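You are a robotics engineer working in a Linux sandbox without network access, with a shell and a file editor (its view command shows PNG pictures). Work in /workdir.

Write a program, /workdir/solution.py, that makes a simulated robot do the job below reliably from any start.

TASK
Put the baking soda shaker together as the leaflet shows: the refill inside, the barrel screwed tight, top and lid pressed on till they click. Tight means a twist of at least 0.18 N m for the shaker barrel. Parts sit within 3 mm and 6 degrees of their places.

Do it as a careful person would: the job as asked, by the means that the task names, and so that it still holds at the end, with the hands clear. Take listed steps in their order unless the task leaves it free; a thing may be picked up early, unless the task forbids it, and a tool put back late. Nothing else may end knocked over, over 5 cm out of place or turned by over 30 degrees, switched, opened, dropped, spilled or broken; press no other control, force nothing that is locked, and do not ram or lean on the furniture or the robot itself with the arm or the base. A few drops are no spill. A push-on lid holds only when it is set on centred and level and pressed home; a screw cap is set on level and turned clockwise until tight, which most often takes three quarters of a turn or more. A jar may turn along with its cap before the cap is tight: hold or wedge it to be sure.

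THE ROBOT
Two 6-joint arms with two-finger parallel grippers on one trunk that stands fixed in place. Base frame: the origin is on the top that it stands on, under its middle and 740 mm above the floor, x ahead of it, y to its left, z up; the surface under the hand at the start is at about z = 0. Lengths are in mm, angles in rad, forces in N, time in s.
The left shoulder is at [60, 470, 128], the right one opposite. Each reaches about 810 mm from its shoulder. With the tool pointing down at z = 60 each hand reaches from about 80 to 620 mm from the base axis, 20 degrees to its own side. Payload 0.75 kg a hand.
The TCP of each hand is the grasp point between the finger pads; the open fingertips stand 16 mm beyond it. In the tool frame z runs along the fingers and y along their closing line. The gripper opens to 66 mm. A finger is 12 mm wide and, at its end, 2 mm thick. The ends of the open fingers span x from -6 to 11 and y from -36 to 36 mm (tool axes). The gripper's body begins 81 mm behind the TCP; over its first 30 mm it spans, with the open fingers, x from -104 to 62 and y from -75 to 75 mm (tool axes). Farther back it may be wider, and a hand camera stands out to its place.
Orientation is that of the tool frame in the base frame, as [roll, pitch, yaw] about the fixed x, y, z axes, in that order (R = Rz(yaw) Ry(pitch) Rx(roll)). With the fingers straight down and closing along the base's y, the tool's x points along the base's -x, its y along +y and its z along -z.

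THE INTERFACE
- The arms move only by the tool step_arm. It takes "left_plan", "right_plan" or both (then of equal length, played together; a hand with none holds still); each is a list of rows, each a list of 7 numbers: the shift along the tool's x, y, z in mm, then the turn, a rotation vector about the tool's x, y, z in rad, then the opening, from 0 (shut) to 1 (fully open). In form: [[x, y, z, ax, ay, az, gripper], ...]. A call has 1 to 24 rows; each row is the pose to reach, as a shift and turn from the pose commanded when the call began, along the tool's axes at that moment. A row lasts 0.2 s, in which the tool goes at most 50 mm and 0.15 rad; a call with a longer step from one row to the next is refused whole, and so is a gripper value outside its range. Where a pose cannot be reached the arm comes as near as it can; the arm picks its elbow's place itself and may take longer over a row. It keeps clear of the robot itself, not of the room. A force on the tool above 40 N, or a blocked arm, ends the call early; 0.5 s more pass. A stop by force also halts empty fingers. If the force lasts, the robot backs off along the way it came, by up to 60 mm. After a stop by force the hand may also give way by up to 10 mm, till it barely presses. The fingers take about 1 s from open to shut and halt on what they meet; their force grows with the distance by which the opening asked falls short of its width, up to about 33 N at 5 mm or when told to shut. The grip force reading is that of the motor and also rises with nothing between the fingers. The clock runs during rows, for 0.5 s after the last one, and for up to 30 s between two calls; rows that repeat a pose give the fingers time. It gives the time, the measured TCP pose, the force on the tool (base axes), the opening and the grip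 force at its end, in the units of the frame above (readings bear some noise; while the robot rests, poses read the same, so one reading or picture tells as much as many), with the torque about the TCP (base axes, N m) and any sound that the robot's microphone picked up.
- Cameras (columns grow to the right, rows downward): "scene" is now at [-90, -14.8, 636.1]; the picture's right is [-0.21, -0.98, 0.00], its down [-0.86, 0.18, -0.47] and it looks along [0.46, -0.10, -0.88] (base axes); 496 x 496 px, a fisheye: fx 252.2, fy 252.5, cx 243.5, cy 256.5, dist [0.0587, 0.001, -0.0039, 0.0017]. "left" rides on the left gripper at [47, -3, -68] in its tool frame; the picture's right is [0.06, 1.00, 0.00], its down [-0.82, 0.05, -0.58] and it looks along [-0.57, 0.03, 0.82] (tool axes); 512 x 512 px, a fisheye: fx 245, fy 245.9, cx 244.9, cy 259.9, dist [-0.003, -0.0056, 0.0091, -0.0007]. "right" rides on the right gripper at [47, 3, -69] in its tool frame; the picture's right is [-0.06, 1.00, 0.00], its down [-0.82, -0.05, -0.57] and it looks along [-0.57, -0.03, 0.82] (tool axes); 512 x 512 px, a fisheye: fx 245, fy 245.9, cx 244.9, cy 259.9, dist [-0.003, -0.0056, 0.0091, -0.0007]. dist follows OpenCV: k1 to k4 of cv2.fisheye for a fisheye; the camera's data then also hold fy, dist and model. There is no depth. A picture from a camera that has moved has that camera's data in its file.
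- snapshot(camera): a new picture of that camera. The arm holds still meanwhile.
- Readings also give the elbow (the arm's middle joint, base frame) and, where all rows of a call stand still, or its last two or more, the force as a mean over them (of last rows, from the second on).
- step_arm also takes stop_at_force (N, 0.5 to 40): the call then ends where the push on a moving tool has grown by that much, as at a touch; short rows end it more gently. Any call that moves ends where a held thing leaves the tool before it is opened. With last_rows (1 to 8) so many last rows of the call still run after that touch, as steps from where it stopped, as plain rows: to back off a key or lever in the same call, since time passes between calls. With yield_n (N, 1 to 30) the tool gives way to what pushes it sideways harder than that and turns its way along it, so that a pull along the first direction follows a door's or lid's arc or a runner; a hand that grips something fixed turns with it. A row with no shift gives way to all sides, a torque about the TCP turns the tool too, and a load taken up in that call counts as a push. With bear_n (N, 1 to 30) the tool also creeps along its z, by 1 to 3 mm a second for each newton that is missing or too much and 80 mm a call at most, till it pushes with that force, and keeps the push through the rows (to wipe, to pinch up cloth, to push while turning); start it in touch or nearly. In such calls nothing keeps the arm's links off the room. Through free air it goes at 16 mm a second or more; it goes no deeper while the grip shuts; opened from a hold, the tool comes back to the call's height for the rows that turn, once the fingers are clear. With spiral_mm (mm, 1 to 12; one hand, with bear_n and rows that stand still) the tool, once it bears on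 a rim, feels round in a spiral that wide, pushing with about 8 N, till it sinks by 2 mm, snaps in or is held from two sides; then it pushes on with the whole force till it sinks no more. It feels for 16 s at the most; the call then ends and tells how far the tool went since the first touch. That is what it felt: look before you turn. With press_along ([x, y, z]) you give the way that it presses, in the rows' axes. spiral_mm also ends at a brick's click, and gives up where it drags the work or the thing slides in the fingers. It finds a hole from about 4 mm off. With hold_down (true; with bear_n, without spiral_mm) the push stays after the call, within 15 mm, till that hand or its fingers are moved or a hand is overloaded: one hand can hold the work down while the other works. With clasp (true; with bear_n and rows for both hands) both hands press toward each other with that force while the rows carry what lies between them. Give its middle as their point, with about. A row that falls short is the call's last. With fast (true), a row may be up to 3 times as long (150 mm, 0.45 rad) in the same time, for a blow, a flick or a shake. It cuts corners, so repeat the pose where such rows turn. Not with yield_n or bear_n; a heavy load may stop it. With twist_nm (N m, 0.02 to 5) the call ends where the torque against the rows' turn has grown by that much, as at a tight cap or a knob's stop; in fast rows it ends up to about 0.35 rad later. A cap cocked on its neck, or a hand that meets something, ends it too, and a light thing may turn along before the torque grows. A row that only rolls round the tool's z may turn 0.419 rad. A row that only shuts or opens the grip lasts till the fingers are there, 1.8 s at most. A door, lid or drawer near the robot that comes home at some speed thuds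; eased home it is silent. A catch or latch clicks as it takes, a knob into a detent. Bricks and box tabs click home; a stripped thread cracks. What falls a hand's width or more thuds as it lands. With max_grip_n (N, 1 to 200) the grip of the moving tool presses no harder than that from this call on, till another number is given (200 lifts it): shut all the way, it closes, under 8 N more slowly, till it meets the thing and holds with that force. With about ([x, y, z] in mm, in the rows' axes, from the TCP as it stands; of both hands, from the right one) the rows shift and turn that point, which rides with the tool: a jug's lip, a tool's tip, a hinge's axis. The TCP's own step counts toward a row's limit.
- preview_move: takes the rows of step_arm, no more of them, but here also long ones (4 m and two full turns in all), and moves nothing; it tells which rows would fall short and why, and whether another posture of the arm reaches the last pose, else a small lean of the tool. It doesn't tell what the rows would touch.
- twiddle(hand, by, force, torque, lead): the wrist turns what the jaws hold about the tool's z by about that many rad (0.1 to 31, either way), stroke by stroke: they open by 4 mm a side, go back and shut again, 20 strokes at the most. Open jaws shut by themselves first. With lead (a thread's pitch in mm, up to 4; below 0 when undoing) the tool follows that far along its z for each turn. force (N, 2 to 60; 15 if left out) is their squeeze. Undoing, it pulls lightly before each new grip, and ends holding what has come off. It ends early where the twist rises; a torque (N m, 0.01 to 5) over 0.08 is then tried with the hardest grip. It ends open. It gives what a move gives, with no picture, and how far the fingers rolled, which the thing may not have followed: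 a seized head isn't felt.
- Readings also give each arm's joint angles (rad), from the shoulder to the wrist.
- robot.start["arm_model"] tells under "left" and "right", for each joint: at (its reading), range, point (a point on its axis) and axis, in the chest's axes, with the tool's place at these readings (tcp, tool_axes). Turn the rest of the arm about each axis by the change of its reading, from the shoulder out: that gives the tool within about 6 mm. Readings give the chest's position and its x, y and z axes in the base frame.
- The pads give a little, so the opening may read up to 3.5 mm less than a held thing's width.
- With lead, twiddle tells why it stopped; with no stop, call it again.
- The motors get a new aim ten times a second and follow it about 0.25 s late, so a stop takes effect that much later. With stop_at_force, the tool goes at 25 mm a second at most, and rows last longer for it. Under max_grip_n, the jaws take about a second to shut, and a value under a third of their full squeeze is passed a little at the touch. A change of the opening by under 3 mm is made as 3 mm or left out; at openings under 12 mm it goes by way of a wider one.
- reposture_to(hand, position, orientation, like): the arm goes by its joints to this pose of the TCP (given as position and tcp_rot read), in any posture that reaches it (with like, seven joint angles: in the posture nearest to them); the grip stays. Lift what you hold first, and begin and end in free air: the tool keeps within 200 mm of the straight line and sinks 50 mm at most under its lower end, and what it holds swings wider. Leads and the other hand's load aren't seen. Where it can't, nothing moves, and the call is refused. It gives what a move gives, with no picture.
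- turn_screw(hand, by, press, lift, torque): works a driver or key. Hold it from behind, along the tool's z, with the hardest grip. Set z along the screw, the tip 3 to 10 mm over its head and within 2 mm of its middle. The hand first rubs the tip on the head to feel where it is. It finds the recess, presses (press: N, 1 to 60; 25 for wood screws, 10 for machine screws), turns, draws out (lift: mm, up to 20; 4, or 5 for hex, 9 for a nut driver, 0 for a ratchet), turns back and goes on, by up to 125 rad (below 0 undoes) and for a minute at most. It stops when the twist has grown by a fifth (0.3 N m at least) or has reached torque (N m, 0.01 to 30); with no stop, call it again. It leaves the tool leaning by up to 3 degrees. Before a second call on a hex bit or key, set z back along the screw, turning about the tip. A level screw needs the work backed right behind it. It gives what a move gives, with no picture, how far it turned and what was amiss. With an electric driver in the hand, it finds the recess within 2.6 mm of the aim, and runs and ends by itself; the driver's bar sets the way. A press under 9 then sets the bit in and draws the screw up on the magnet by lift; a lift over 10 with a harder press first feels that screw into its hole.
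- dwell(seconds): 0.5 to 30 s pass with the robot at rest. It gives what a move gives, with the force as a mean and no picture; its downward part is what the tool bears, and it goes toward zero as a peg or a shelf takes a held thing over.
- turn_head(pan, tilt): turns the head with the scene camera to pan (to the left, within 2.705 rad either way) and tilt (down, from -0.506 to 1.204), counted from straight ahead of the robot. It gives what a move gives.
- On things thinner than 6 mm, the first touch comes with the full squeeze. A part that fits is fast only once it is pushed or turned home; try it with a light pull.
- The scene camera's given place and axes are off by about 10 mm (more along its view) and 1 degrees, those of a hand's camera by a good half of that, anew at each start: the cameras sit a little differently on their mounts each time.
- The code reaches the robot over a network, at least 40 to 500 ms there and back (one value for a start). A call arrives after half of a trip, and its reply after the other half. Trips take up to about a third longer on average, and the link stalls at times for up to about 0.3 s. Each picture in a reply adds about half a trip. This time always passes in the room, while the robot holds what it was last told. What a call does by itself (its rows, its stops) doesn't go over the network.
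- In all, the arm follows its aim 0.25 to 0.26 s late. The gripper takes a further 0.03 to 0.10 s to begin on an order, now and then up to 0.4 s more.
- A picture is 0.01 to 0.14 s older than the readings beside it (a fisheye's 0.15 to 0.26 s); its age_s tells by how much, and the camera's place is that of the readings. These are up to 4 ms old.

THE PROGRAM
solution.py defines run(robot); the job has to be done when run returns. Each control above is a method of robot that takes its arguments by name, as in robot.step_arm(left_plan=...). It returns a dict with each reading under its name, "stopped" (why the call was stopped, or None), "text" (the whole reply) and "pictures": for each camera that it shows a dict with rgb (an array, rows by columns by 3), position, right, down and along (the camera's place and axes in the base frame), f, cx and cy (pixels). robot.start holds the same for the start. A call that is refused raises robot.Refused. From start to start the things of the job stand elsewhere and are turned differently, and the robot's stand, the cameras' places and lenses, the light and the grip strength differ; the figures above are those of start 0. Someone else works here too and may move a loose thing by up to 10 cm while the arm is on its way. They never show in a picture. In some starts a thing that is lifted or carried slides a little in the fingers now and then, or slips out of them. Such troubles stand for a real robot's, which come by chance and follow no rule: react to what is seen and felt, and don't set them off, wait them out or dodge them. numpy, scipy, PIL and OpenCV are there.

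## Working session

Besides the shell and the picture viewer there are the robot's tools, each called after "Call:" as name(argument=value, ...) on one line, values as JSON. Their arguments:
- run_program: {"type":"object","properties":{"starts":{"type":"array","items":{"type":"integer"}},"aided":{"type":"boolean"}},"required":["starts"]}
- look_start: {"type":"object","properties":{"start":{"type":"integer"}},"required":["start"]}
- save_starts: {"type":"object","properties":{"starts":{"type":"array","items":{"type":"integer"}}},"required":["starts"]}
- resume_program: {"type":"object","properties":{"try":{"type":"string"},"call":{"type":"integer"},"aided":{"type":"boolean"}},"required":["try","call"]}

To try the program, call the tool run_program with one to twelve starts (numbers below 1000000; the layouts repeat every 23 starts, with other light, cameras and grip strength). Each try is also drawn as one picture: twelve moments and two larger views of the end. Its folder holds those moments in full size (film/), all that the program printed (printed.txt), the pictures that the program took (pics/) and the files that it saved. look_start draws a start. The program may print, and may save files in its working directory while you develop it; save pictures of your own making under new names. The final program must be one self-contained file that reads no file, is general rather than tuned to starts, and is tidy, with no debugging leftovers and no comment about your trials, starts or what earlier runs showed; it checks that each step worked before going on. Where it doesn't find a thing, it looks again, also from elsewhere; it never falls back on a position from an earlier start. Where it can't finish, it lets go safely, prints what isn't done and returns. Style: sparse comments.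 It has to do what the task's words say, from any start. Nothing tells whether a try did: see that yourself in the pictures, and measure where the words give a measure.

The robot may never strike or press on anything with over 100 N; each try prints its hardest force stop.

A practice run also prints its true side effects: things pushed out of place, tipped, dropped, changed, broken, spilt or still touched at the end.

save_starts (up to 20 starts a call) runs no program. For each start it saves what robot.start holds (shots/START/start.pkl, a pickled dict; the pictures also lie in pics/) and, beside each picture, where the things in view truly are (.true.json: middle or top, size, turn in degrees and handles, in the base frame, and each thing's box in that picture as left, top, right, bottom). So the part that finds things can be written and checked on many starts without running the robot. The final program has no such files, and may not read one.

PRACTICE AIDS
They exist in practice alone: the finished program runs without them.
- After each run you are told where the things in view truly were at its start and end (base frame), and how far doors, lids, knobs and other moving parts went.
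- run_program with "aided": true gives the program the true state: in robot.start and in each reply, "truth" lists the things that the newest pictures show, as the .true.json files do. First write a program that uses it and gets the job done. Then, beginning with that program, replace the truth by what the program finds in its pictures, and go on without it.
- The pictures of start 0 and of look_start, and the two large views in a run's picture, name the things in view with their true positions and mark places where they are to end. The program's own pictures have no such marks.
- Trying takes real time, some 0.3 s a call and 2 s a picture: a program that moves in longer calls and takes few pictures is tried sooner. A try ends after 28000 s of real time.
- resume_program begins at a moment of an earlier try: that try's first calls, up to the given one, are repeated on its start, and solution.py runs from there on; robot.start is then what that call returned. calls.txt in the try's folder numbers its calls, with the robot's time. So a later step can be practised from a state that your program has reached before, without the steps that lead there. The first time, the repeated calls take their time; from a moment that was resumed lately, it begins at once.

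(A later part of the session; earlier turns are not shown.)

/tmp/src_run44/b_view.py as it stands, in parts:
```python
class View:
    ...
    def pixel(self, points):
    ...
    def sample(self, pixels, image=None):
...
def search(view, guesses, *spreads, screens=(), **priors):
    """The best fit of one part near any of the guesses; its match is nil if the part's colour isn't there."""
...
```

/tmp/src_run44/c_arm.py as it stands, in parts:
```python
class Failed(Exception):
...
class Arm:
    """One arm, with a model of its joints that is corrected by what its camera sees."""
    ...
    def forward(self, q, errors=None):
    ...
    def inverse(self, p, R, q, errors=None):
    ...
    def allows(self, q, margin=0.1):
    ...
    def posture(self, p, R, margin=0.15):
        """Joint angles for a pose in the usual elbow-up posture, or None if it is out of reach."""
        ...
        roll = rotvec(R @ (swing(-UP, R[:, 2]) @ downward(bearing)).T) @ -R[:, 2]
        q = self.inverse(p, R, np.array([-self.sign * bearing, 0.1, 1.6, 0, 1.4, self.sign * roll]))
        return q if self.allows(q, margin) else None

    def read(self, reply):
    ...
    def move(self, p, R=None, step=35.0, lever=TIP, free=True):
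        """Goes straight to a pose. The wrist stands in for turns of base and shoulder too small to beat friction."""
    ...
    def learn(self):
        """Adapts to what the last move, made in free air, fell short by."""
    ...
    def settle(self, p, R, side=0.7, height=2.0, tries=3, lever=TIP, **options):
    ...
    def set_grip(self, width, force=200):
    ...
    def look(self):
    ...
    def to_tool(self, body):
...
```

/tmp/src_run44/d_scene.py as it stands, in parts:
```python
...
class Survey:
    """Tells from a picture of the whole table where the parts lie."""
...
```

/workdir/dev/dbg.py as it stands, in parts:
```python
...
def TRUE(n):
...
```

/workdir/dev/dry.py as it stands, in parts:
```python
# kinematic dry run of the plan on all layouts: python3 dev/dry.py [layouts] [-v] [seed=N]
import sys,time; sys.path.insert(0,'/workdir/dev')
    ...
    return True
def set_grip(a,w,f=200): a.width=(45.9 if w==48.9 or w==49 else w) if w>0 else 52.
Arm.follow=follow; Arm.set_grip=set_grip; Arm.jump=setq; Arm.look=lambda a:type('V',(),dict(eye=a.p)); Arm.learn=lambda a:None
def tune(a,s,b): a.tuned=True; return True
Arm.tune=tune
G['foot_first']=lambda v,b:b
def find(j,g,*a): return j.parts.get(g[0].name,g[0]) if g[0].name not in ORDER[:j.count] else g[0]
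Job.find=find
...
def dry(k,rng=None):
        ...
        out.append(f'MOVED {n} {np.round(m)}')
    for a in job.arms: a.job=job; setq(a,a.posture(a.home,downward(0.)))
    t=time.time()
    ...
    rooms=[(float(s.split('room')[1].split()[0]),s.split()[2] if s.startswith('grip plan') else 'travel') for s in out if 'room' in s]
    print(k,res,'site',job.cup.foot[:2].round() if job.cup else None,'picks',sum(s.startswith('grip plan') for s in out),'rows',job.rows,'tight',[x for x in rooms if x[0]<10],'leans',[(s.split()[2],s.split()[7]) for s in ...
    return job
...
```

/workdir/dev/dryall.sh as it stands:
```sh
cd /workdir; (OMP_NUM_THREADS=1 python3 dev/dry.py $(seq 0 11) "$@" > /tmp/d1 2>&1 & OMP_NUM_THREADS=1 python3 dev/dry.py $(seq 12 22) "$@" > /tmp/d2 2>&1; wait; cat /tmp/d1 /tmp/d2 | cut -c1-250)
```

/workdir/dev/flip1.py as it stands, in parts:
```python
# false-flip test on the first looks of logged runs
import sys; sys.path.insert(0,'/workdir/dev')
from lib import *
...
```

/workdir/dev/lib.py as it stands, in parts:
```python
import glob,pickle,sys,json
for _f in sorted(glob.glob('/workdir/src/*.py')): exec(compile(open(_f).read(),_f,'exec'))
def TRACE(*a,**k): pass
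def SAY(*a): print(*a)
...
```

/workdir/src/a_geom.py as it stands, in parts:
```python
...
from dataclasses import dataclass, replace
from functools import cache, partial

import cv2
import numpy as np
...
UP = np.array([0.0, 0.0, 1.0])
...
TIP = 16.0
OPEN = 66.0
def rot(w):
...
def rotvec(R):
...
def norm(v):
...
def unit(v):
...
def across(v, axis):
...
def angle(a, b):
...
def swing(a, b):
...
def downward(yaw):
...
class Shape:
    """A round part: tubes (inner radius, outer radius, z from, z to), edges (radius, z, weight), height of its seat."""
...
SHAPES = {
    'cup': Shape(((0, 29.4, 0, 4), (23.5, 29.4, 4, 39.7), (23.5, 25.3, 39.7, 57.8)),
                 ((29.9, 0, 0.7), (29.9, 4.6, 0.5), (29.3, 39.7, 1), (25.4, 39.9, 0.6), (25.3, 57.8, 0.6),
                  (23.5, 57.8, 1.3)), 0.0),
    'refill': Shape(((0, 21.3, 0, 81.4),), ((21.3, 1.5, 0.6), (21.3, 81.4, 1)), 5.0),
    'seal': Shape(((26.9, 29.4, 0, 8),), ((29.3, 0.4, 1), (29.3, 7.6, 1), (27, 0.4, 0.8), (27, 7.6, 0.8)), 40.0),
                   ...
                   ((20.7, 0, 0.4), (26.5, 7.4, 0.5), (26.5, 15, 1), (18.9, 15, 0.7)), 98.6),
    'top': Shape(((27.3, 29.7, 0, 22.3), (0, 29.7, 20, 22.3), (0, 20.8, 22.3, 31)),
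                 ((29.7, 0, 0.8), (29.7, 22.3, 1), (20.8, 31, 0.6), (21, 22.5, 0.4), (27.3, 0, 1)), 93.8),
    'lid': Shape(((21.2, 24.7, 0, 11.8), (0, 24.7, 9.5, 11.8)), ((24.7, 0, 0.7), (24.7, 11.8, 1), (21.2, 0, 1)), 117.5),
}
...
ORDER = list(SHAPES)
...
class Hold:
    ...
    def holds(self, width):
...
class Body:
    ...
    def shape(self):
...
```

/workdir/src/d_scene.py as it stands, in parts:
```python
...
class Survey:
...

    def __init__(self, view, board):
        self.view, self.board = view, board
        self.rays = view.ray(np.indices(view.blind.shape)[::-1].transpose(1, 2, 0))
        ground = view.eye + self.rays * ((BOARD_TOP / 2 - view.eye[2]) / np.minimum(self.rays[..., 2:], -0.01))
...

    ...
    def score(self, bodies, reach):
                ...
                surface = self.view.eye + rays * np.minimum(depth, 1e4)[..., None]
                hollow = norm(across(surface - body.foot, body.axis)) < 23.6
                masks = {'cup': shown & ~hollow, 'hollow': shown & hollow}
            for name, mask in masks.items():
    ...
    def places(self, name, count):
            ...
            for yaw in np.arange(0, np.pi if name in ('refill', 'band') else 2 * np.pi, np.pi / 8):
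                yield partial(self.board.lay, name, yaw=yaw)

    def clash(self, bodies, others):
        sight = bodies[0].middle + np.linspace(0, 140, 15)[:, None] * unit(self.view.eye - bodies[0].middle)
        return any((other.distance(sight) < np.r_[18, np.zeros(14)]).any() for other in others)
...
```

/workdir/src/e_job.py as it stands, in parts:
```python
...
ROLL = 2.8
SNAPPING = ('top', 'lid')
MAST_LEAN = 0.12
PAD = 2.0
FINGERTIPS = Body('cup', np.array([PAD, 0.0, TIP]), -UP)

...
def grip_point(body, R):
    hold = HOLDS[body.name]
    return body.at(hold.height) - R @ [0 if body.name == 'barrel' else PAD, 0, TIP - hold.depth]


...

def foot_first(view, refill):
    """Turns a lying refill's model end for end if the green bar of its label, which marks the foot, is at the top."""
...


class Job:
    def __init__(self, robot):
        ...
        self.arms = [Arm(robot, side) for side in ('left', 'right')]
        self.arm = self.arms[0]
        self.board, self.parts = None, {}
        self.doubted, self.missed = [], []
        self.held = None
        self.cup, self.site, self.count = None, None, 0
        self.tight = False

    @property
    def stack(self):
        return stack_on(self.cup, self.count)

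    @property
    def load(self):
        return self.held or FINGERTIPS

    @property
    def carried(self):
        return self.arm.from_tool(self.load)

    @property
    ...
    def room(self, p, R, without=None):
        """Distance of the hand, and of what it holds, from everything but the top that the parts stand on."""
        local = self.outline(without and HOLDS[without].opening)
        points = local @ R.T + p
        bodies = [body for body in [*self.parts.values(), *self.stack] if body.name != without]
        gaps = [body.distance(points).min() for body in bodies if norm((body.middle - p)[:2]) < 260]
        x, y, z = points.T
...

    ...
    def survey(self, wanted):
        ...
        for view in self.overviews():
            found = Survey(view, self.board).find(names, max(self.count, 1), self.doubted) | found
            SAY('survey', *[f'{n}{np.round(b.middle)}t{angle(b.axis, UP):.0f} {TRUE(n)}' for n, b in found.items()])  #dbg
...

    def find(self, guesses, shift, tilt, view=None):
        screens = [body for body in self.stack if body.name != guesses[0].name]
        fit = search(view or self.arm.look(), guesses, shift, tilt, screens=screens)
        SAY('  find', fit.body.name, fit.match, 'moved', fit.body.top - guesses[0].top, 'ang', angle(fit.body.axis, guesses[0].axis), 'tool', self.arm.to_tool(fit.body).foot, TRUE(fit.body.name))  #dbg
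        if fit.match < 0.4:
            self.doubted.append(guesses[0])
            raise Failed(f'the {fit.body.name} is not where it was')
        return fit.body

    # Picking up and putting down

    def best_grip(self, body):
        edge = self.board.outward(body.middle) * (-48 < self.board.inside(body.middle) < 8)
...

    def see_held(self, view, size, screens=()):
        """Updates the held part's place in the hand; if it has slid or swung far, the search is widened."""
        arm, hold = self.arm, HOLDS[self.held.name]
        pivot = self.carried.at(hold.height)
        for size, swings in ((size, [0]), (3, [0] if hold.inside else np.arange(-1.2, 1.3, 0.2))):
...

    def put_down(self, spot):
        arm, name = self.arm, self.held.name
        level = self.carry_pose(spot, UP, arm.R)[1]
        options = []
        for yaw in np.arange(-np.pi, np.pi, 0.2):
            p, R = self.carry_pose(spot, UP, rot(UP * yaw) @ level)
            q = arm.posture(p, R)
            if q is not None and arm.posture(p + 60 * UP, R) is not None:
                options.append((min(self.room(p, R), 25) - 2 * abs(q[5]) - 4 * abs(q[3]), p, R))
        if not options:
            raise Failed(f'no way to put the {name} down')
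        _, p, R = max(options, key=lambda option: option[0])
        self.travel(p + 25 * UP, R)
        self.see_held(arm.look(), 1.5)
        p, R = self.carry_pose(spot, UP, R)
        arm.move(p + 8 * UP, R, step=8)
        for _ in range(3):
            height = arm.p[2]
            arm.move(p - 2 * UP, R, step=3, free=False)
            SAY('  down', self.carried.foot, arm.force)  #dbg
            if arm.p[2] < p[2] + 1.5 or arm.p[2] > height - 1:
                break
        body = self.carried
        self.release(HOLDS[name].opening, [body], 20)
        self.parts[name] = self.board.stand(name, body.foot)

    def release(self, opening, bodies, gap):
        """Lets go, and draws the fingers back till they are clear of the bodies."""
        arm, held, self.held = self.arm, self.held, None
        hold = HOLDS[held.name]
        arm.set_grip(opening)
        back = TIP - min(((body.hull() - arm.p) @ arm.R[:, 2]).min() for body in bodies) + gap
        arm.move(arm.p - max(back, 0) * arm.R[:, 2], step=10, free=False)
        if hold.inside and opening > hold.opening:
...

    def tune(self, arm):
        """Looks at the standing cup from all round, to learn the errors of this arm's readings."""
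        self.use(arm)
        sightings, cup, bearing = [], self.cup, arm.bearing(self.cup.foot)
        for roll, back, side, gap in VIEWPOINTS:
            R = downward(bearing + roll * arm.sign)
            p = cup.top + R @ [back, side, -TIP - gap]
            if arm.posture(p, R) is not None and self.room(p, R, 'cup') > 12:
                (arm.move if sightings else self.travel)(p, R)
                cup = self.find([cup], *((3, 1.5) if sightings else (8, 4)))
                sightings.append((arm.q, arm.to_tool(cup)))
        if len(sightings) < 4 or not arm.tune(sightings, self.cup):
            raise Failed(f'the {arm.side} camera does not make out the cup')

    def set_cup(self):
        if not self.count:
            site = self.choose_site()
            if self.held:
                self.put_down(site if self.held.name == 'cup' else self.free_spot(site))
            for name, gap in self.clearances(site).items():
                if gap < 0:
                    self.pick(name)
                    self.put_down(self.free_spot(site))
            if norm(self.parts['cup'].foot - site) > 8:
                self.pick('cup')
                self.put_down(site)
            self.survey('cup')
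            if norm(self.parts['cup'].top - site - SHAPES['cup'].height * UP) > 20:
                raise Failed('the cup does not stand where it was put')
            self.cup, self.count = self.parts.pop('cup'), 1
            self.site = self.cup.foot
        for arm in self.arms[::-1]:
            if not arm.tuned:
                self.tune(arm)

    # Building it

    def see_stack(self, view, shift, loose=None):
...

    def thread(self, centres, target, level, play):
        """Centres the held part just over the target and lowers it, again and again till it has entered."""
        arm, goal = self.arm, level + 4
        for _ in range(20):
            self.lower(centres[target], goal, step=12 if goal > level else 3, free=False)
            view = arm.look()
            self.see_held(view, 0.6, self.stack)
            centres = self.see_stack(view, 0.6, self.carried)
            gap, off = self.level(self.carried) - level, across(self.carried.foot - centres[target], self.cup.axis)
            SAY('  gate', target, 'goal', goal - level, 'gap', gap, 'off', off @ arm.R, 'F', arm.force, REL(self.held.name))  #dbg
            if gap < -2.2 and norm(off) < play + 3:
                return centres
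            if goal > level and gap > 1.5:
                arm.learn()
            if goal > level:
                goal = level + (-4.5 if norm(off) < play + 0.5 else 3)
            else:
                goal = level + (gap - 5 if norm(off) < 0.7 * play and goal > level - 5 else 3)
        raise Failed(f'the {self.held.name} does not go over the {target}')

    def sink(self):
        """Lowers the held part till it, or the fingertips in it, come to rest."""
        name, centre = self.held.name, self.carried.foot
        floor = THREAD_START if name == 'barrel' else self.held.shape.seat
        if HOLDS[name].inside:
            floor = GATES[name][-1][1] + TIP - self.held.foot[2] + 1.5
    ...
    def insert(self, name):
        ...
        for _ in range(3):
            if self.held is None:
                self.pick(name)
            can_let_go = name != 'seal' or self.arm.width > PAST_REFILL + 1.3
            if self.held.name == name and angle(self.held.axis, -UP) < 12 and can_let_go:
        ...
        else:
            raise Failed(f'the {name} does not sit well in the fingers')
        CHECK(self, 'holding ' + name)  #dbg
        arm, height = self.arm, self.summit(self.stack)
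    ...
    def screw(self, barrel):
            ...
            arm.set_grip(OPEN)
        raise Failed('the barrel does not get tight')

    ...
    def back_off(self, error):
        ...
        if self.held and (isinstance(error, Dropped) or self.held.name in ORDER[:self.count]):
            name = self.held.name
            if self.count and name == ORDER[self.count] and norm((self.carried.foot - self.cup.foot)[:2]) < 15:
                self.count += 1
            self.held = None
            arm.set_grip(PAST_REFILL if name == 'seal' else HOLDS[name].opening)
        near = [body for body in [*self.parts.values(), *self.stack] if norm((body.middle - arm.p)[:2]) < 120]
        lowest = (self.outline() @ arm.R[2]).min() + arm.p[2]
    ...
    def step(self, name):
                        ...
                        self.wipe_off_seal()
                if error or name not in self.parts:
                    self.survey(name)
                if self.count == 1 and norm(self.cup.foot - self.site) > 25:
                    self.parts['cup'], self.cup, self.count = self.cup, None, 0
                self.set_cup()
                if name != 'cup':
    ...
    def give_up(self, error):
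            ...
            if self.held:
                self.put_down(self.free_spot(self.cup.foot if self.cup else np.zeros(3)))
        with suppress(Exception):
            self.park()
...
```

```bash
cd /workdir && cat > dev/ed.py <<'E'
def sub(f,a,b,n=1):
    f='/workdir/'+f; s=open(f).read(); assert s.count(a)==n,(f,a,s.count(a)); open(f,'w').write(s.replace(a,b))
def between(f,a,b,new):
    f='/workdir/'+f; s=open(f).read(); assert s.count(a)==1,(a,s.count(a)); i=s.index(a); j=s.index(b,i); open(f,'w').write(s[:i]+new+s[j:])
g,v,c,d,e='src/a_geom.py','src/b_view.py','src/c_arm.py','src/d_scene.py','src/e_job.py'
E
cat > /tmp/p1.py <<'E'
import sys; sys.path.insert(0,'/workdir/dev')
from ed import *
between(g,"    'top': Shape(","    'lid': Shape(","""    'top': Shape(((27.8, 29.7, 0, 22.3), (0, 29.7, 20.6, 22.3), (0, 20.8, 22.3, 31)),
                 ((29.7, 0, 0.8), (29.7, 22.3, 1), (20.8, 31, 0.6), (21, 22.5, 0.4), (27.8, 0, 1), (27.8, 20.6, 0.8)),
                 93.8),
""")
# posture for level tools
sub(c,"""        q = self.inverse(p, R, np.array([-self.sign * bearing, 0.1, 1.6, 0, 1.4, self.sign * roll]))
        return q if self.allows(q, margin) else None
""","""        aside = self.sign * (R[:, 2] @ rot(UP * bearing)[:, 1])
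        q = self.inverse(p, R, np.array([-self.sign * bearing, 0.1, 1.6, 1.8 * aside, 1.4, self.sign * roll]))
        if q is not None:
            q = (q + np.pi) % (2 * np.pi) - np.pi
        return q if self.allows(q, margin) else None
""")
sub(e,"FINGERTIPS = Body(","MEETING = np.array([380.0, 0.0, 220.0])\nFINGERTIPS = Body(")
sub(e,"""    hold = HOLDS[body.name]
    return body.at(hold.height) - R @ [0 if body.name == 'barrel' else PAD, 0, TIP - hold.depth]
""","""    return body.at(body.hold.height) - R @ [0 if body.name == 'barrel' else PAD, 0, TIP - body.hold.depth]
""")
between(e,"def foot_first(view, refill):","class Job:",'''def grip_turns(body, bearing):
    """Ways to turn a hand for a grip, with their costs. A part is taken by its top if it can then be stood up."""
    if body.axis[2] > 0.5:
        tilt = swing(UP, body.axis)
        return [(tilt @ downward(bearing + roll) @ rot([0, lean, 0]), 2 * abs(roll) + 50 * abs(lean))
                for roll in np.arange(-2.6, 2.61, 0.2) for lean in (0, -0.3, 0.3, -0.5, 0.5)]
    if body.axis[2] < -0.5 or not (body.upturned or body.shape.height > 50):
        return []
    level = unit(np.cross(UP, body.axis))
    leans = {1.1: 25, 1.35: 25, 1.57: 26} if body.upturned else {0.8: 1.5, 0.95: 0, 1.1: 1.5}
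    ways = [(-rot(-level * lean) @ body.axis, y, cost) for lean, cost in leans.items() for y in (level, -level)]
    return [(np.column_stack([np.cross(y, z), y, z]), cost) for z, y, cost in ways]


def by_label(view, refill):
    """A lying refill the right way round: the green bar of its label marks its lower end."""
    up = unit(across(view.eye - refill.middle, refill.axis))
    turns = np.linspace(-1.25, 1.25, 25)[:, None]
    arc = refill.shape.radius * (np.cos(turns) * up + np.sin(turns) * np.cross(refill.axis, up))
    heights = np.arange(4.0, 17)[:, None, None]
    ends = refill.at(heights) + arc, refill.at(refill.shape.height - heights) + arc
    foot, top = (np.percentile(np.log(view.sample(view.pixel(end)) + 8) @ [-1, 1, 0], 95) for end in ends)
    SAY('  label', foot, top)  #dbg
    return replace(refill, upturned=bool(top > foot))


''')
sub(e,"        self.doubted, self.missed = [], []\n","        self.doubted, self.missed, self.fallen = [], [], set()\n")
sub(e,"""        local = self.outline(without and HOLDS[without].opening)
        points = local @ R.T + p
        bodies = [body for body in [*self.parts.values(), *self.stack] if body.name != without]
""","""        local = self.outline(without and without.hold.opening)
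        points = local @ R.T + p
        bodies = [body for body in [*self.parts.values(), *self.stack] if not without or body.name != without.name]
""")
sub(e,"found = Survey(view, self.board).find(names, max(self.count, 1), self.doubted) | found","found = Survey(view, self.board, self.fallen).find(names, max(self.count, 1), self.doubted) | found")
between(e,"    def find(self, guesses","    # Picking up",'''    def find(self, guesses, shift, tilt, view=None):
        """The part that the hand sees near one of the guesses; if it is not close by, the search is widened."""
        view, screens = view or self.arm.look(), [body for body in self.stack if body.name != guesses[0].name]
        for spreads in [(shift, tilt)] + [(8, 4)] * (shift < 8):
            fit = search(view, guesses, *spreads, screens=screens)
            SAY('  find', fit.body.name, 'UP' * fit.body.upturned, fit.match, 'moved', fit.body.top - guesses[0].top, 'ang', angle(fit.body.axis, guesses[0].axis), 'tool', self.arm.to_tool(fit.body).foot, TRUE(fit.body.name))  #dbg
            if fit.match > 0.4:
                return fit.body
        raise Failed(f'the {fit.body.name} is not where it was')

''')
between(e,"    def best_grip(self, body):","    def see_held(",'''    def best_grip(self, part):
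        """The part as seen from the end to take it by, the hand to take it with, and how to turn that hand."""
        edge = self.board.outward(part.middle) * (-48 < self.board.inside(part.middle) < 8)
        options = []
        for arm, body in product(self.arms, (part, part.from_other_end())):
            for R, cost in grip_turns(body, arm.bearing(body.foot)):
                p = grip_point(body, R)
                room = self.room(p, R, body)
                cost += 25 * abs(R[:, 1] @ edge) + 40 * abs(R[2, 1]) + 0.03 * norm(p - arm.shoulder)
                cost += 12 * sum(side == arm.side and norm(p - p0) < 25 and norm(rotvec(R0.T @ R)) < 0.7
                                 for side, p0, R0 in self.missed)
                options.append((min(room, 22) + 2 * min(room, 8) - cost, room, body, arm, R))
        for _, room, body, arm, R in sorted(options, key=lambda option: -option[0]):
            ends = grip_point(body, R), hover_point(body, R, 45)
            if min(room + 3, self.room(ends[1], R, body)) > 0 and all(arm.posture(p, R) is not None for p in ends):
                SAY('grip plan', body.name, arm.side, 'room', room, 'lean', angle(-R[:, 2], body.axis), 'q', arm.posture(grip_point(body, R), R), 'UP' * body.upturned)  #dbg
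                return body, arm, R
        raise Failed(f'no way to grip the {part.name}')

    def recognise(self, planned):
        """The part as the hand over it sees it: level or leaning, and after a fall either way up."""
        name, view, guesses = planned.name, self.arm.look(), [planned]
        if planned.axis[2] > 0.5:
            others = [place(name, planned.foot) for place in (self.board.stand, self.board.lean)]
            guesses += [replace(other.moved((planned.middle - other.middle) * [1, 1, 0]), upturned=planned.upturned)
                        for other in others if self.board.bears(other) and angle(other.axis, planned.axis) > 5]
        if name in self.fallen and name not in EITHER_END:
            guesses += [guess.inverted() for guess in guesses]
        self.doubted.append(planned)
        body = self.find(guesses, 8, 4, view)
        self.doubted.pop()
        return by_label(view, body) if name == 'refill' and body.axis[2] < 0.5 else body

    def approach(self, name):
        """Brings a hand over a part, and gives the part as that hand sees it, and how to turn the hand for the grip."""
        for _ in range(4):
            planned, arm, R = self.best_grip(self.parts[name])
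            self.use(arm)
            self.travel(hover_point(planned, R, 35), R)
            self.missed.append((arm.side, grip_point(planned, R), R))
            body = self.recognise(planned)
            if angle(body.axis, planned.axis) < 9 and body.upturned == planned.upturned:
                break
            self.parts[name] = body.moved(planned.middle - body.middle)
            self.missed.pop()
        return body, swing(planned.axis, body.axis) @ R

    def grasp(self, body, R):
        """Steers the fingers round a part, or into it, by the hand's camera, and grips it."""
        arm, hold = self.arm, body.hold
        arm.grip = hold.opening / OPEN
        for gap in (10, 6):
            arm.settle(hover_point(body, R, gap), R, side=1.0 if gap < 10 else 9, height=4)
            axis, body = body.axis, self.find([body], 2, 2)
            R = swing(axis, body.axis) @ R
        slack = min(0.5 + hold.depth / 4, 2.5)
        for _ in range(4):
            arm.settle(grip_point(body, R), R, side=1.3, height=slack, tries=2, step=6, free=False)
            body = self.find([body], 1.2, 1)
            miss = (grip_point(body, arm.R) - arm.p) @ arm.R
            if (abs(miss) < [1.5, 1.2, slack]).all():
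                break
        SAY('  miss', miss)  #dbg
        arm.set_grip(hold.closing, hold.force)
        # The fingers widen toward the hand, so their opening tells how deep they are in the seal.
        for _ in range(2 if body.name == 'seal' else 0):
            shallow = min(arm.width - hold.width, 2)
            if abs(shallow) > 1.1:
                SAY('  regrip', arm.width)  #dbg
                arm.set_grip(hold.opening)
                arm.settle(arm.p + shallow * R[:, 2], R, side=1.3, height=0.6, free=False)
                arm.set_grip(hold.closing)
        SAY('gripped', body.name, arm.width, arm.reply[arm.side + '_grip_force'])  #dbg
        held = arm.to_tool(body)
        pinched = held.at(hold.height)
        self.held = held.moved(-pinched * [0, 1, 0], swing(held.axis, unit(held.axis * [1, 0, 1])), pinched)

    def pick(self, name):
        body, R = self.approach(name)
        self.grasp(body, R)
        del self.parts[name]
        self.arm.move(self.arm.p + (32 if body.axis[2] > 0.5 else 85) * UP, step=10)
        self.see_held(self.arm.look(), 1.5)
        self.missed = []
        if body.upturned:
            self.hand_over()

    def meeting(self, taker):
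        """The pose in which to offer the held part's free end, and the turn of the hand that takes it."""
        giver, way = self.arm, np.array([0.0, self.arm.sign, 0.0])
        turns = rot(np.outer(np.arange(12) * np.pi / 6, way))
        body = replace(self.held, foot=MEETING, axis=way).from_other_end()
        offers = [self.carry_pose(MEETING, way, R) for R in turns @ self.carry_pose(MEETING, way, downward(0.0))[1]]
        takes = [(grip_point(body, R), R) for R in turns @ swing(UP, -way) @ downward(0.0)]

        def rated(arm, poses):
            for p, R in poses:
                q = arm.posture(p, R)
                if q is not None and arm.posture(p - 70 * R[:, 2], R) is not None:
                    yield min(self.room(p, R), 20) - 2 * abs(q[5]), hand_points() @ R.T + p, (p, R)
        options = [(a + b + 3 * min(norm(one[:, None] - other).min(), 25), offer, take[1])
                   for (a, one, offer), (b, other, take) in product(rated(giver, offers), rated(taker, takes))]
        if not options:
            raise Failed(f'no way to hand the {body.name} over')
        SAY('meeting', max(option[0] for option in options), len(options))  #dbg
        return max(options, key=lambda option: option[0])[1:]

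    def hand_over(self):
        """Turns the held part end for end by passing it to the other hand."""
        giver = self.arm
        taker = self.arms[giver is self.arms[0]]
        offer, R = self.meeting(taker)
        self.travel(*offer)
        self.see_held(giver.look(), 1.5)
        planned = self.carried.from_other_end()
        keeper, kept, leaver, opening = giver, self.held, taker, planned.hold.opening
        self.arm, self.held = taker, None
        try:
            self.travel(hover_point(planned, R, 45), R)
            body = self.find([planned], 12, 5)
            self.grasp(body, swing(planned.axis, body.axis) @ R)
            if not body.hold.holds(taker.width):
                raise Failed(f'the {taker.side} hand missed the {body.name}')
            keeper, kept, leaver, opening = taker, self.held, giver, OPEN
        finally:
            self.arm, self.held = leaver, None
            with suppress(Failed):
                leaver.set_grip(opening)
                leaver.move(leaver.p - 70 * leaver.R[:, 2], step=10, free=False)
                self.park()
            self.arm, self.held = keeper, kept
        self.see_held(taker.look(), 1.5)

''')
sub(g,"from functools import cache, partial\n","from functools import cache, partial\nfrom itertools import product\n")
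sub(e,"SNAPPING = ('top', 'lid')\n","SNAPPING = ('top', 'lid')\nEITHER_END = ('refill', 'seal', 'band')\n")
sub(e,"        arm, hold = self.arm, HOLDS[self.held.name]\n","        arm, hold = self.arm, self.held.hold\n")
between(e,"    def put_down(self, spot):","    def release(",'''    def put_down(self, spot):
        """Stands the held part on the spot, or lays it there if it was taken crosswise."""
        arm, held = self.arm, self.held
        lying = held.upturned and angle(held.axis, -UP) > 45
        options = []
        for R in map(downward, np.arange(-np.pi, np.pi, 0.2)):
            axis = unit(across(R @ held.axis, UP)) if lying else UP
            rest = replace(held, foot=spot + lying * (held.shape.radius * UP - held.shape.height / 2 * axis), axis=axis)
            p, R = self.carry_pose(rest.foot, axis, R)
            q = arm.posture(p, R)
            if q is not None and arm.posture(p + 60 * UP, R) is not None:
                options.append((min(self.room(p, R), 25) - 2 * abs(q[5]) - 4 * abs(q[3]), rest, p, R))
        if not options:
            raise Failed(f'no way to put the {held.name} down')
        _, rest, p, R = max(options, key=lambda option: option[0])
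        self.travel(p + 25 * UP, R)
        self.see_held(arm.look(), 1.5)
        p, R = self.carry_pose(rest.foot, rest.axis, R)
        arm.move(p + 8 * UP, R, step=8)
        for _ in range(3):
            height = arm.p[2]
            arm.move(p - 2 * UP, R, step=3, free=False)
            SAY('  down', self.carried.foot, arm.force)  #dbg
            if arm.p[2] < p[2] + 1.5 or arm.p[2] > height - 1:
                break
        body = self.carried
        self.release(held.hold.opening, [body], 20)
        self.parts[held.name] = rest.moved((body.foot - rest.foot) * [1, 1, 0])

    def set_aside(self):
        self.put_down(self.free_spot(self.cup.foot if self.cup else self.site))

''')
sub(e,"        hold = HOLDS[held.name]\n","        hold = held.hold\n")
between(e,"    def tune(self, arm):","    # Building it",'''    def tune(self, arm):
        """Looks at the standing cup from all round, to learn the errors of this arm's readings."""
        self.use(arm)
        sightings, cup, bearing = [], self.cup, arm.bearing(self.cup.foot)
        for roll, back, side, gap in VIEWPOINTS:
            R = downward(bearing + roll * arm.sign)
            p = cup.top + R @ [back, side, -TIP - gap]
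            if arm.posture(p, R) is not None and self.room(p, R, cup) > 12:
                (arm.move if sightings else self.travel)(p, R)
                fit = search(arm.look(), [cup], *((6, 2.5) if sightings else (8, 4)))
                SAY('  sight', fit.match, 'moved', fit.body.top - cup.top, 'ang', angle(fit.body.axis, cup.axis))  #dbg
                if fit.match > 0.48:
                    cup = fit.body
                    sightings.append((arm.q, arm.to_tool(cup)))
        if len(sightings) < 4 or not arm.tune(sightings, self.cup):
            raise Failed(f'the {arm.side} camera does not make out the cup')

    def set_cup(self):
        if not self.count:
            self.site = self.choose_site()
            for name, gap in self.clearances(self.site).items():
                if gap < 0:
                    self.pick(name)
                    self.set_aside()
            if norm(self.parts['cup'].foot - self.site) > 8 or 'cup' in self.fallen:
                self.pick('cup')
                self.put_down(self.site)
            self.survey('cup')
            if norm(self.parts['cup'].top - self.site - SHAPES['cup'].height * UP) > 20:
                raise Failed('the cup does not stand where it was put')
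            self.cup, self.count = self.parts.pop('cup'), 1
            self.site = self.cup.foot
        for arm in self.arms[::-1]:
            if not arm.tuned:
                self.tune(arm)

''')
between(e,"    def thread(self","    def sink(",'''    def thread(self, centres, target, level, play):
        """Centres the held part just over the target and lowers it, again and again till it has entered."""
        arm, goal, blocked = self.arm, level + 4, 0
        for _ in range(16):
            self.lower(centres[target], goal, step=12 if goal > level else 3, free=False)
            view = arm.look()
            self.see_held(view, 0.6, self.stack)
            centres = self.see_stack(view, 0.6, self.carried)
            gap, off = self.level(self.carried) - level, across(self.carried.foot - centres[target], self.cup.axis)
            SAY('  gate', target, 'goal', goal - level, 'gap', gap, 'off', off @ arm.R, 'F', arm.force, REL(self.held.name))  #dbg
            if gap < -2.2 and norm(off) < play + 3:
                return centres
            blocked += level + gap > goal + 3.5
            if blocked > 4:
                break
            if goal > level and gap > 1.5:
                arm.learn()
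            if goal > level:
                goal = level + (-4.5 if norm(off) < play + 0.5 else 3)
            else:
                goal = level + (gap - 5 if norm(off) < 0.7 * play and goal > level - 5 else 3)
        self.fallen.add(self.held.name)
        raise Failed(f'the {self.held.name} does not go over the {target}')

''')
between(e,"""            if self.held is None:
                self.pick(name)
            can_let_go""","        else:\n            raise Failed(f'the {name} does not sit","""            self.pick(name)
            if angle(self.held.axis, -UP) < 12 and (name != 'seal' or self.arm.width > PAST_REFILL + 1.3):
                break
            self.set_aside()
""")
between(e,"        arm = self.arm\n        for stroke in range(7):","        raise Failed('the barrel does not get tight')","""        arm = self.arm
        for stroke in range(7):
            R = downward(arm.bearing(barrel.foot) + ROLL)
            self.travel(hover_point(barrel, R, 8), R)
            barrel = self.find([barrel], 2, 1)
            arm.settle(grip_point(barrel, R), R, side=2, height=4, step=10)
            barrel = self.find([barrel], 1.5, 1)
            arm.settle(barrel.at(COLLAR + TIP + 3), R, step=10)
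            arm.set_grip(0)
            if not barrel.hold.holds(arm.width):
                raise Failed('the barrel is not between the fingers')
            self.held = Body('barrel', arm.to_tool(barrel).foot * UP, -UP)
            self.cup = Body('cup', self.carried.foot * [1, 1, 0] + self.cup.foot * UP, UP)
            self.tight = self.turn(26 if stroke < 4 else 33)
            barrel = self.carried
            self.release(OPEN, [barrel], 10)
            if self.tight:
                return
""")
sub(e,"""            name = self.held.name
            if self.count and name == ORDER[self.count] and norm((self.carried.foot - self.cup.foot)[:2]) < 15:
                self.count += 1
            self.held = None
            arm.set_grip(PAST_REFILL if name == 'seal' else HOLDS[name].opening)
""","""            lost, self.held = self.carried, None
            self.fallen.add(lost.name)
            if self.count and lost.name == ORDER[self.count] and norm((lost.foot - self.cup.foot)[:2]) < 15:
                self.count += 1
            arm.set_grip(PAST_REFILL if lost.name == 'seal' else lost.hold.opening)
""")
sub(e,"""                if error or name not in self.parts:
                    self.survey(name)
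""","""                if error or name not in self.parts:
                    self.survey(name)
                if self.held:
                    self.set_aside()
""")
sub(e,"                self.put_down(self.free_spot(self.cup.foot if self.cup else np.zeros(3)))\n","                self.set_aside()\n")
sub(d,"    def __init__(self, view, board):\n        self.view, self.board = view, board\n","    def __init__(self, view, board, fallen):\n        self.view, self.board, self.fallen = view, board, fallen\n")
sub(d,"""                hollow = norm(across(surface - body.foot, body.axis)) < 23.6
""","""                hollow = (norm(across(surface - body.foot, body.axis)) < 23.6) & ((surface - body.foot) @ body.axis > 2)
""")
sub(d,"""                yield partial(self.board.lay, name, yaw=yaw)
""","""                yield partial(self.board.lay, name, yaw=yaw)
            if name in self.fallen and name in ('cup', 'barrel'):
                yield lambda point: self.board.stand(name, point).inverted().from_other_end()
""")
E
python3 /tmp/p1.py && cat > /tmp/t2.py <<'E'
import sys; sys.path.insert(0,'/workdir/dev')
from lib import *
r=type('R',(),{})(); r.start=pickle.load(open('/workdir/shots/0/start.pkl','rb'))
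rng=np.random.default_rng(0)
for side in('left','right'):
    a=Arm(r,side); ok=bad=0; f=[]
    for _ in range(3000):
        q=np.array([rng.uniform(-1.2,1.6),rng.uniform(-0.6,1.0),rng.uniform(0.8,2.4),rng.uniform(-2.6,2.6),rng.uniform(0.5,2),rng.uniform(-2.9,2.9)])
        p,R,_=a.forward(q)
        if R[2,2]>0.2 or p[2]<0 or p[2]>300: continue
        s=a.posture(p,R)
        if s is not None and abs(s-q).max()<1e-2: ok+=1
        else: bad+=1; f.append(np.r_[q,R[2,2],s is None])
    print(side,ok,bad); print(np.array(f)[:12])
E
python3 /tmp/t2.py
```

```text
left 1050 5
[[-0.1  0.8  0.9 -1.2  1.9  2.6 -0.3  1. ]
 [-0.   0.7  0.9 -1.   1.8  2.3 -0.5  1. ]
 [ 1.5  0.8  0.9 -1.1  1.5 -1.1 -0.4  1. ]
 [-0.1  0.7  0.9  1.1  1.7 -0.6 -0.4  1. ]
 [-0.8  0.9  1.  -1.4  2.   1.   0.   1. ]]
right 1062 6
[[ 0.8  0.8  0.9  1.3  2.  -0.4 -0.2  1. ]
 [ 0.9  0.8  1.  -1.4  1.9  1.6 -0.1  1. ]
 [ 1.1  0.7  1.   1.2  1.7 -2.8 -0.3  1. ]
 [-0.2  0.4  1.4  1.3  1.7 -0.3 -0.2  1. ]
 [-0.3  0.6  1.2 -1.2  1.9 -0.4 -0.2  1. ]
 [-0.1  0.7  0.9 -1.4  1.7  0.7 -0.2  1. ]]
```

```bash
cd /workdir && python3 - <<'E'
import sys; sys.path.insert(0,'/workdir/dev')
from ed import *
f='dev/dry.py'
sub(f,"G['foot_first']=lambda v,b:b","G['by_label']=lambda v,b:b")
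sub(f,"def find(j,g,*a): return j.parts.get(g[0].name,g[0]) if g[0].name not in ORDER[:j.count] else g[0]","def find(j,g,*a): return g[0]")
sub(f,"def set_grip(a,w,f=200): a.width=(45.9 if w==48.9 or w==49 else w) if w>0 else 52.","def set_grip(a,w,f=200): a.width=(45.9 if w==48.9 or w==49 else w) if w>0 else 52.\nHold.holds=lambda h,w:w<49 if h.inside else True")
sub(f,"    for a in job.arms: a.job=job;","""    if 'fall' in sys.argv:
        for n in ORDER:
            b=job.parts[n]; m=b.middle
            if n=='seal': continue
            if b.shape.height>25 and (n in EITHER_END or rng.random()<0.6): job.parts[n]=job.board.lay(n,m,rng.uniform(0,7))
            else: job.parts[n]=job.board.stand(n,m).inverted()
            job.fallen.add(n)
    for a in job.arms: a.job=job;""")
sub(f,"'leans',[(s.split()[2],s.split()[7])","'meet',[s.split()[1] for s in out if s.startswith('meeting')],'leans',[(s.split()[2],s.split()[7])")
E
bash dev/dryall.sh | cut -c1-150; bash dev/dryall.sh fall seed=1 | cut -c1-330
```

```text
0 ok site [210.  -1.] picks 9 rows 1373 tight [] meet [] leans [] [] 10s
1 ok site [250.   1.] picks 10 rows 1370 tight [] meet [] leans [('lid', '17.2')] [] 11s
2 ok site [210.  -0.] picks 9 rows 1281 tight [] meet [] leans [] [] 9s
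3 ok site [200.  10.] picks 8 rows 1198 tight [] meet [] leans [] [] 9s
4 ok site [200.  -0.] picks 8 rows 1193 tight [] meet [] leans [] [] 8s
5 ok site [250.  -0.] picks 10 rows 1364 tight [] meet [] leans [('refill', '54.4')] [] 10s
6 ok site [210.  -0.] picks 9 rows 1312 tight [] meet [] leans [] [] 10s
7 ok site [210.   1.] picks 10 rows 1435 tight [] meet [] leans [('band', '17.2')] [] 9s
8 ok site [290.   0.] picks 8 rows 1187 tight [] meet [] leans [] [] 8s
9 ok site [210.   1.] picks 10 rows 1362 tight [(5.2, 'barrel')] meet [] leans [] [] 10s
10 ok site [270.   1.] picks 8 rows 1234 tight [] meet [] leans [] [] 9s
11 ok site [210.  30.] picks 8 rows 1219 tight [] meet [] leans [] [] 8s
12 ok site [290.  -0.] picks 10 rows 1363 tight [] meet [] leans [('refill', '54.4')] [] 10s
13 ok site [240.  -1.] picks 9 rows 1331 tight [] meet [] leans [] [] 12s
14 ok site [210.  20.] picks 9 rows 1367 tight [] meet [] leans [] [] 10s
15 ok site [230.   0.] picks 9 rows 1292 tight [] meet [] leans [] [] 9s
16 ok site [210.   1.] picks 9 rows 1356 tight [] meet [] leans [] [] 8s
17 ok site [260.  -0.] picks 9 rows 1301 tight [] meet [] leans [('sieve', '17.2')] [] 9s
18 ok site [270.  -0.] picks 9 rows 1243 tight [] meet [] leans [] [] 9s
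19 ok site [230.  -1.] picks 9 rows 1299 tight [] meet [] leans [] [] 9s
20 ok site [290.  -0.] picks 10 rows 1368 tight [(9.4, 'refill')] meet [] leans [('refill', '63.0')] [] 9s
21 ok site [210.  -1.] picks 9 rows 1316 tight [] meet [] leans [] [] 8s
22 ok site [210. -10.] picks 9 rows 1368 tight [] meet [] leans [] [] 9s
0 ok site [210.  -0.] picks 9 rows 1957 tight [] meet ['94.0', '110.2', '114.2', '111.9', '111.9', '111.9'] leans [('band', '77.3'), ('cup', '54.4'), ('refill', '77.3')] ['MOVED top [ 190. -329.   25.]'] 14s
1 ok site [250.  -0.] picks 9 rows 1876 tight [(7.7, 'refill')] meet ['114.2', '93.4', '111.9', '111.9', '111.9'] leans [('refill', '63.0'), ('cup', '63.0'), ('band', '77.3'), ('lid', '17.2')] ['MOVED seal [259. 211.  13.]'] 13s
2 ok site [210.   1.] picks 10 rows 2032 tight [] meet ['88.4', '114.2', '114.3', '111.9', '77.9', '111.9'] leans [('band', '77.3'), ('refill', '77.3'), ('barrel', '63.0'), ('top', '77.3')] ['MOVED sieve [ 240. -167.   15.]'] 13s
3 ok site [200.  10.] picks 9 rows 1989 tight [] meet ['114.2', '87.3', '94.0', '111.9', '111.9', '111.9'] leans [('refill', '54.4'), ('barrel', '90.0'), ('band', '77.3')] ['MOVED band [ 312. -350.   22.]'] 14s
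4 FAIL cup: the left hand cannot reach [250.  -4.  97.] site None picks 1 rows 125 tight [] meet [] leans [('cup', '54.4')] ['MOVED sieve [ 194. -357.   17.]'] 0s
5 ok site [250.  -0.] picks 10 rows 1941 tight [(3.1, 'refill')] meet ['88.4', '114.2', '111.9', '111.9', '111.9'] leans [('band', '77.3'), ('cup', '54.4'), ('refill', '45.8')] ['MOVED seal [295. 300.  13.]'] 14s
6 FAIL cup: no free way to [373.  24. 214.] site None picks 1 rows 85 tight [] meet ['88.4'] leans [('band', '77.3')] ['MOVED band [275.  29.  23.]'] 1s
7 ok site [210.   0.] picks 10 rows 2017 tight [(-2.5, 'travel'), (-0.7, 'band')] meet ['111.9', '110.2', '109.9', '111.9', '111.9'] leans [('cup', '63.0'), ('refill', '77.3'), ('barrel', '54.4'), ('band', '63.0')] ['MOVED barrel [175. 312.  38.]'] 1
8 FAIL cup: the left hand cannot reach [341.  13.  94.] site None picks 1 rows 120 tight [] meet [] leans [('cup', '54.4')] ['MOVED cup [269. -69.  38.]'] 0s
9 ok site [210.  -1.] picks 10 rows 2104 tight [] meet ['111.9', '110.0', '87.3', '51.8', '111.9', '111.9'] leans [('cup', '77.3'), ('refill', '54.4'), ('barrel', '90.0'), ('band', '90.0')] ['MOVED band [346. -25.  23.]'] 15s
10 FAIL refill: no way to grip the refill site [270.  -0.] picks 1 rows 373 tight [] meet ['114.2'] leans [] ['MOVED lid [ 256. -411.   15.]'] 1s
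11 ok site [210.  30.] picks 9 rows 1994 tight [] meet ['87.3', '88.4', '111.9', '111.9', '111.9'] leans [('cup', '63.0'), ('refill', '54.4'), ('barrel', '90.0'), ('band', '77.3')] ['MOVED refill [201. 190.  50.]'] 13s
12 ok site [290.   0.] picks 10 rows 2057 tight [] meet ['111.9', '110.3', '110.2', '93.4', '111.9', '111.9'] leans [('cup', '63.0'), ('refill', '77.3'), ('barrel', '54.4'), ('band', '77.3')] ['MOVED cup [372.  48.  38.]'] 14s
13 ok site [240.   0.] picks 9 rows 2011 tight [(5.8, 'band')] meet ['111.9', '114.2', '109.6', '114.2', '51.8', '111.9', '77.9'] leans [('refill', '90.0'), ('band', '90.0'), ('top', '77.3')] ['MOVED seal [281. 294.  13.]'] 15s
14 ok site [210.  20.] picks 10 rows 2013 tight [] meet ['111.9', '114.2', '114.2', '94.0', '105.0', '111.9'] leans [('refill', '54.4'), ('band', '77.3'), ('top', '63.0')] ['MOVED refill [344. 167.  50.]'] 14s
15 ok site [210.  10.] picks 9 rows 1968 tight [] meet ['87.3', '109.9', '111.9', '68.3', '111.9'] leans [('cup', '63.0'), ('refill', '54.4'), ('barrel', '90.0'), ('band', '63.0'), ('top', '77.3')] ['MOVED sieve [336.  53.  17.]'] 13s
16 ok site [210.  -1.] picks 11 rows 2088 tight [] meet ['111.9', '114.2', '94.0', '111.9', '77.9'] leans [('refill', '63.0'), ('barrel', '45.8'), ('band', '77.3'), ('top', '77.3')] ['MOVED refill [ 415. -179.   50.]'] 13s
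17 ok site [260.   0.] picks 8 rows 2038 tight [] meet ['114.3', '110.2', '114.2', '93.4', '112.9', '68.3', '111.9'] leans [('cup', '77.3'), ('refill', '77.3'), ('band', '77.3'), ('sieve', '17.2'), ('top', '77.3')] ['MOVED refill [238. 169.  50.]'] 1
18 ok site [270.  -0.] picks 9 rows 1945 tight [] meet ['109.9', '113.1', '114.2', '111.9', '103.7', '111.9'] leans [('band', '63.0'), ('cup', '54.4'), ('refill', '90.0'), ('top', '63.0')] ['MOVED barrel [211. 265.  36.]'] 12s
19 ok site [200.   0.] picks 11 rows 1952 tight [] meet ['109.9', '111.9', '111.9', '111.9'] leans [('band', '63.0'), ('cup', '54.4'), ('refill', '54.4'), ('barrel', '54.4')] ['MOVED lid [157. 151.   6.]'] 12s
20 FAIL cup: no free way to [373.  20. 212.] site None picks 1 rows 98 tight [] meet ['94.1'] leans [('band', '77.3')] ['MOVED seal [372. 217.  13.]'] 1s
21 ok site [210.   1.] picks 10 rows 2047 tight [(7.7, 'travel')] meet ['88.4', '110.3', '113.9', '111.9', '77.9', '111.9'] leans [('band', '77.3'), ('cup', '63.0'), ('refill', '63.0'), ('barrel', '54.4'), ('top', '77.3')] ['MOVED seal [ 58. 249.   4
22 ok site [270.  10.] picks 10 rows 1927 tight [(6.8, 'cup'), (4.3, 'travel'), (9.7, 'travel'), (6.7, 'travel'), (8.1, 'lid')] meet ['114.2', '93.4', '111.9', '111.9', '111.9'] leans [('cup', '63.0'), ('refill', '54.4'), ('band', '77.3')] ['MOVED to
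```

```bash
cd /workdir && python3 - <<'E'
import sys; sys.path.insert(0,'/workdir/dev')
from ed import *
sub(e,"yield min(self.room(p, R), 20) - 2 * abs(q[5]), hand_points() @ R.T + p, (p, R)","SAY('   rated', arm.side, self.room(p, R), q)  #dbg\n                    yield min(self.room(p, R), 20) - 2 * abs(q[5]), hand_points() @ R.T + p, (p, R)")
E
for k in 6 10; do OMP_NUM_THREADS=1 python3 dev/dry.py $k fall seed=1 -v | tail -32 | cut -c1-200; done; OMP_NUM_THREADS=1 python3 dev/dry.py 9 fall seed=1 -v | grep -B26 "meeting 51" | cut -c1-200
```

```text
travel left [290. 170. 270.] room 93.1 z 230.0 10
travel left [300. 470. 230.] room 93.1 z 270.0 10
travel right [ 290. -170.  270.] room 93.1 z 230.0 10
site (np.float64(134.19630590857997), array([210.,   0.,   9.]))
grip plan band left room 86.2 lean 77.3 q [1.1 0.8 1.  0.  1.6 0.2] UP
travel right [ 300. -470.  230.] room 93.1 z 270.0 10
travel left [291.3   8.9 117.8] room 42.8 z 230.0 12
  miss [-0. -0. -0.]
gripped band 52.0 0.0
   rated left 228.7 [ 1.   0.5  0.9 -0.1  1.4  2.5]
   rated left 64.3 [ 1.2  0.7  1.7 -2.5  1.8 -2.3]
   rated left 101.5 [ 1.3  0.5  1.8 -2.1  1.3 -2.4]
   rated left 138.3 [ 1.3  0.3  1.7 -1.5  1.  -2.8]
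   rated left 179.6 [ 1.1  0.3  1.4 -0.7  1.   2.9]
   rated right 136.0 [ 0.7  0.4  1.8  2.   1.  -0.7]
   rated right 93.0 [ 0.7  0.4  1.8  2.   1.  -0.2]
   rated right 81.7 [0.7 0.4 1.8 2.  1.  0.3]
   rated right 105.0 [0.7 0.4 1.8 2.  1.  0.9]
   rated right 81.7 [0.7 0.4 1.8 2.  1.  1.4]
   rated right 93.0 [0.7 0.4 1.8 2.  1.  1.9]
   rated right 136.0 [0.7 0.4 1.8 2.  1.  2.4]
   rated right 121.5 [ 0.7  0.4  1.8  2.   1.  -2.8]
   rated right 137.0 [ 0.7  0.4  1.8  2.   1.  -2.3]
   rated right 121.5 [ 0.7  0.4  1.8  2.   1.  -1.8]
   rated right 116.0 [ 0.7  0.4  1.8  2.   1.  -1.2]
meeting 88.4 55
6 FAIL cup: no free way to [373.  24. 214.] site None picks 1 rows 85 tight [] meet ['88.4'] leans [('band', '77.3')] ['MOVED band [275.  29.  23.]'] 1s
   rated left 93.0 [ 0.7  0.4  1.8  2.   1.  -0.2]
meeting 114.2 121
travel right [381.7 -60.  219. ] room 32.0 z 101.0 21
travel left [381.7  61.  219. ] room 93.0 z 230.0 19
  miss [ 0. -0.  0.]
gripped cup 52.0 0.1
travel right [ 300. -470.  230.] room 93.0 z 219.0 18
travel left [270.8  -1.8  96. ] room 25.0 z 219.0 21
  down [270.2  -0.4   7. ] [0.7 0.7 0.2]
travel left [300. 470. 230.] room 27.6 z 110.0 12
travel right [283.4  -7.5 117.8] room 35.5 z 230.0 26
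  sight 1 moved [0. 0. 0.] ang 0.0
  sight 1 moved [0. 0. 0.] ang 0.0
  sight 1 moved [0. 0. 0.] ang 0.0
  sight 1 moved [0. 0. 0.] ang 0.0
  sight 1 moved [0. 0. 0.] ang 0.0
  sight 1 moved [0. 0. 0.] ang 0.0
  sight 1 moved [0. 0. 0.] ang 0.0
  sight 1 moved [0. 0. 0.] ang 0.0
  sight 1 moved [0. 0. 0.] ang 0.0
travel right [ 300. -470.  230.] room 23.6 z 97.8 16
travel left [283.4   6.7 117.8] room 35.5 z 230.0 26
  sight 1 moved [0. 0. 0.] ang 0.0
  sight 1 moved [0. 0. 0.] ang 0.0
  sight 1 moved [0. 0. 0.] ang 0.0
  sight 1 moved [0. 0. 0.] ang 0.0
  sight 1 moved [0. 0. 0.] ang 0.0
  sight 1 moved [0. 0. 0.] ang 0.0
  sight 1 moved [0. 0. 0.] ang 0.0
  sight 1 moved [0. 0. 0.] ang 0.0
  sight 1 moved [0. 0. 0.] ang 0.0
10 FAIL refill: no way to grip the refill site [270.  -0.] picks 1 rows 373 tight [] meet ['114.2'] leans [] ['MOVED lid [ 256. -411.   15.]'] 1s
  gate refill goal -4.5 gap -4.5 off [-0.  0. -0.] F [ 0.3  0.1 -0.5] 
  gate cup goal 4 gap 4.0 off [-0.  0. -0.] F [ 0.3  0.1 -0.5] 
  gate cup goal -4.5 gap -4.5 off [-0.  0. -0.] F [ 0.3  0.1 -0.5] 
travel left [210.2  -0.6 144.5] room 39.2 z 170.0 51
travel left [210.1  -0.6 144.5] room 39.2 z 170.0 51
travel left [187.3  70.9 139. ] room 39.0 z 170.0 26
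INSPECT barrel 1 level 48.0 ang 0.0 dir 0.0 off 0.0  
grip plan band right room 23.3 lean 90.0 q [1.  0.7 1.1 0.  1.4 0.3] UP
travel left [300. 470. 230.] room 47.9 z 139.0 13
travel right [352.4 -20.1 119.8] room 43.3 z 230.0 12
  miss [0. 0. 0.]
gripped band 52.0 0.0
   rated right 138.3 [ 1.1  0.5  0.9 -0.5  1.5  2.7]
   rated right 33.7 [ 1.3  0.5  1.6 -1.7  1.4 -2.6]
   rated right 49.5 [ 1.3  0.7  1.6 -2.2  1.7 -2.4]
   rated left 117.5 [ 0.7  0.4  1.8  2.   1.  -0.7]
   rated left 114.9 [ 0.7  0.4  1.8  2.   1.  -1.2]
   rated left 112.5 [ 0.7  0.4  1.8  2.   1.  -1.8]
   rated left 113.0 [ 0.7  0.4  1.8  2.   1.  -2.3]
   rated left 121.5 [ 0.7  0.4  1.8  2.   1.  -2.8]
   rated left 88.9 [0.7 0.4 1.8 2.  1.  2.4]
   rated left 93.0 [0.7 0.4 1.8 2.  1.  1.9]
   rated left 81.7 [0.7 0.4 1.8 2.  1.  1.4]
   rated left 103.7 [0.7 0.4 1.8 2.  1.  0.9]
   rated left 81.7 [0.7 0.4 1.8 2.  1.  0.3]
   rated left 93.0 [ 0.7  0.4  1.8  2.   1.  -0.2]
meeting 51.8 33
```

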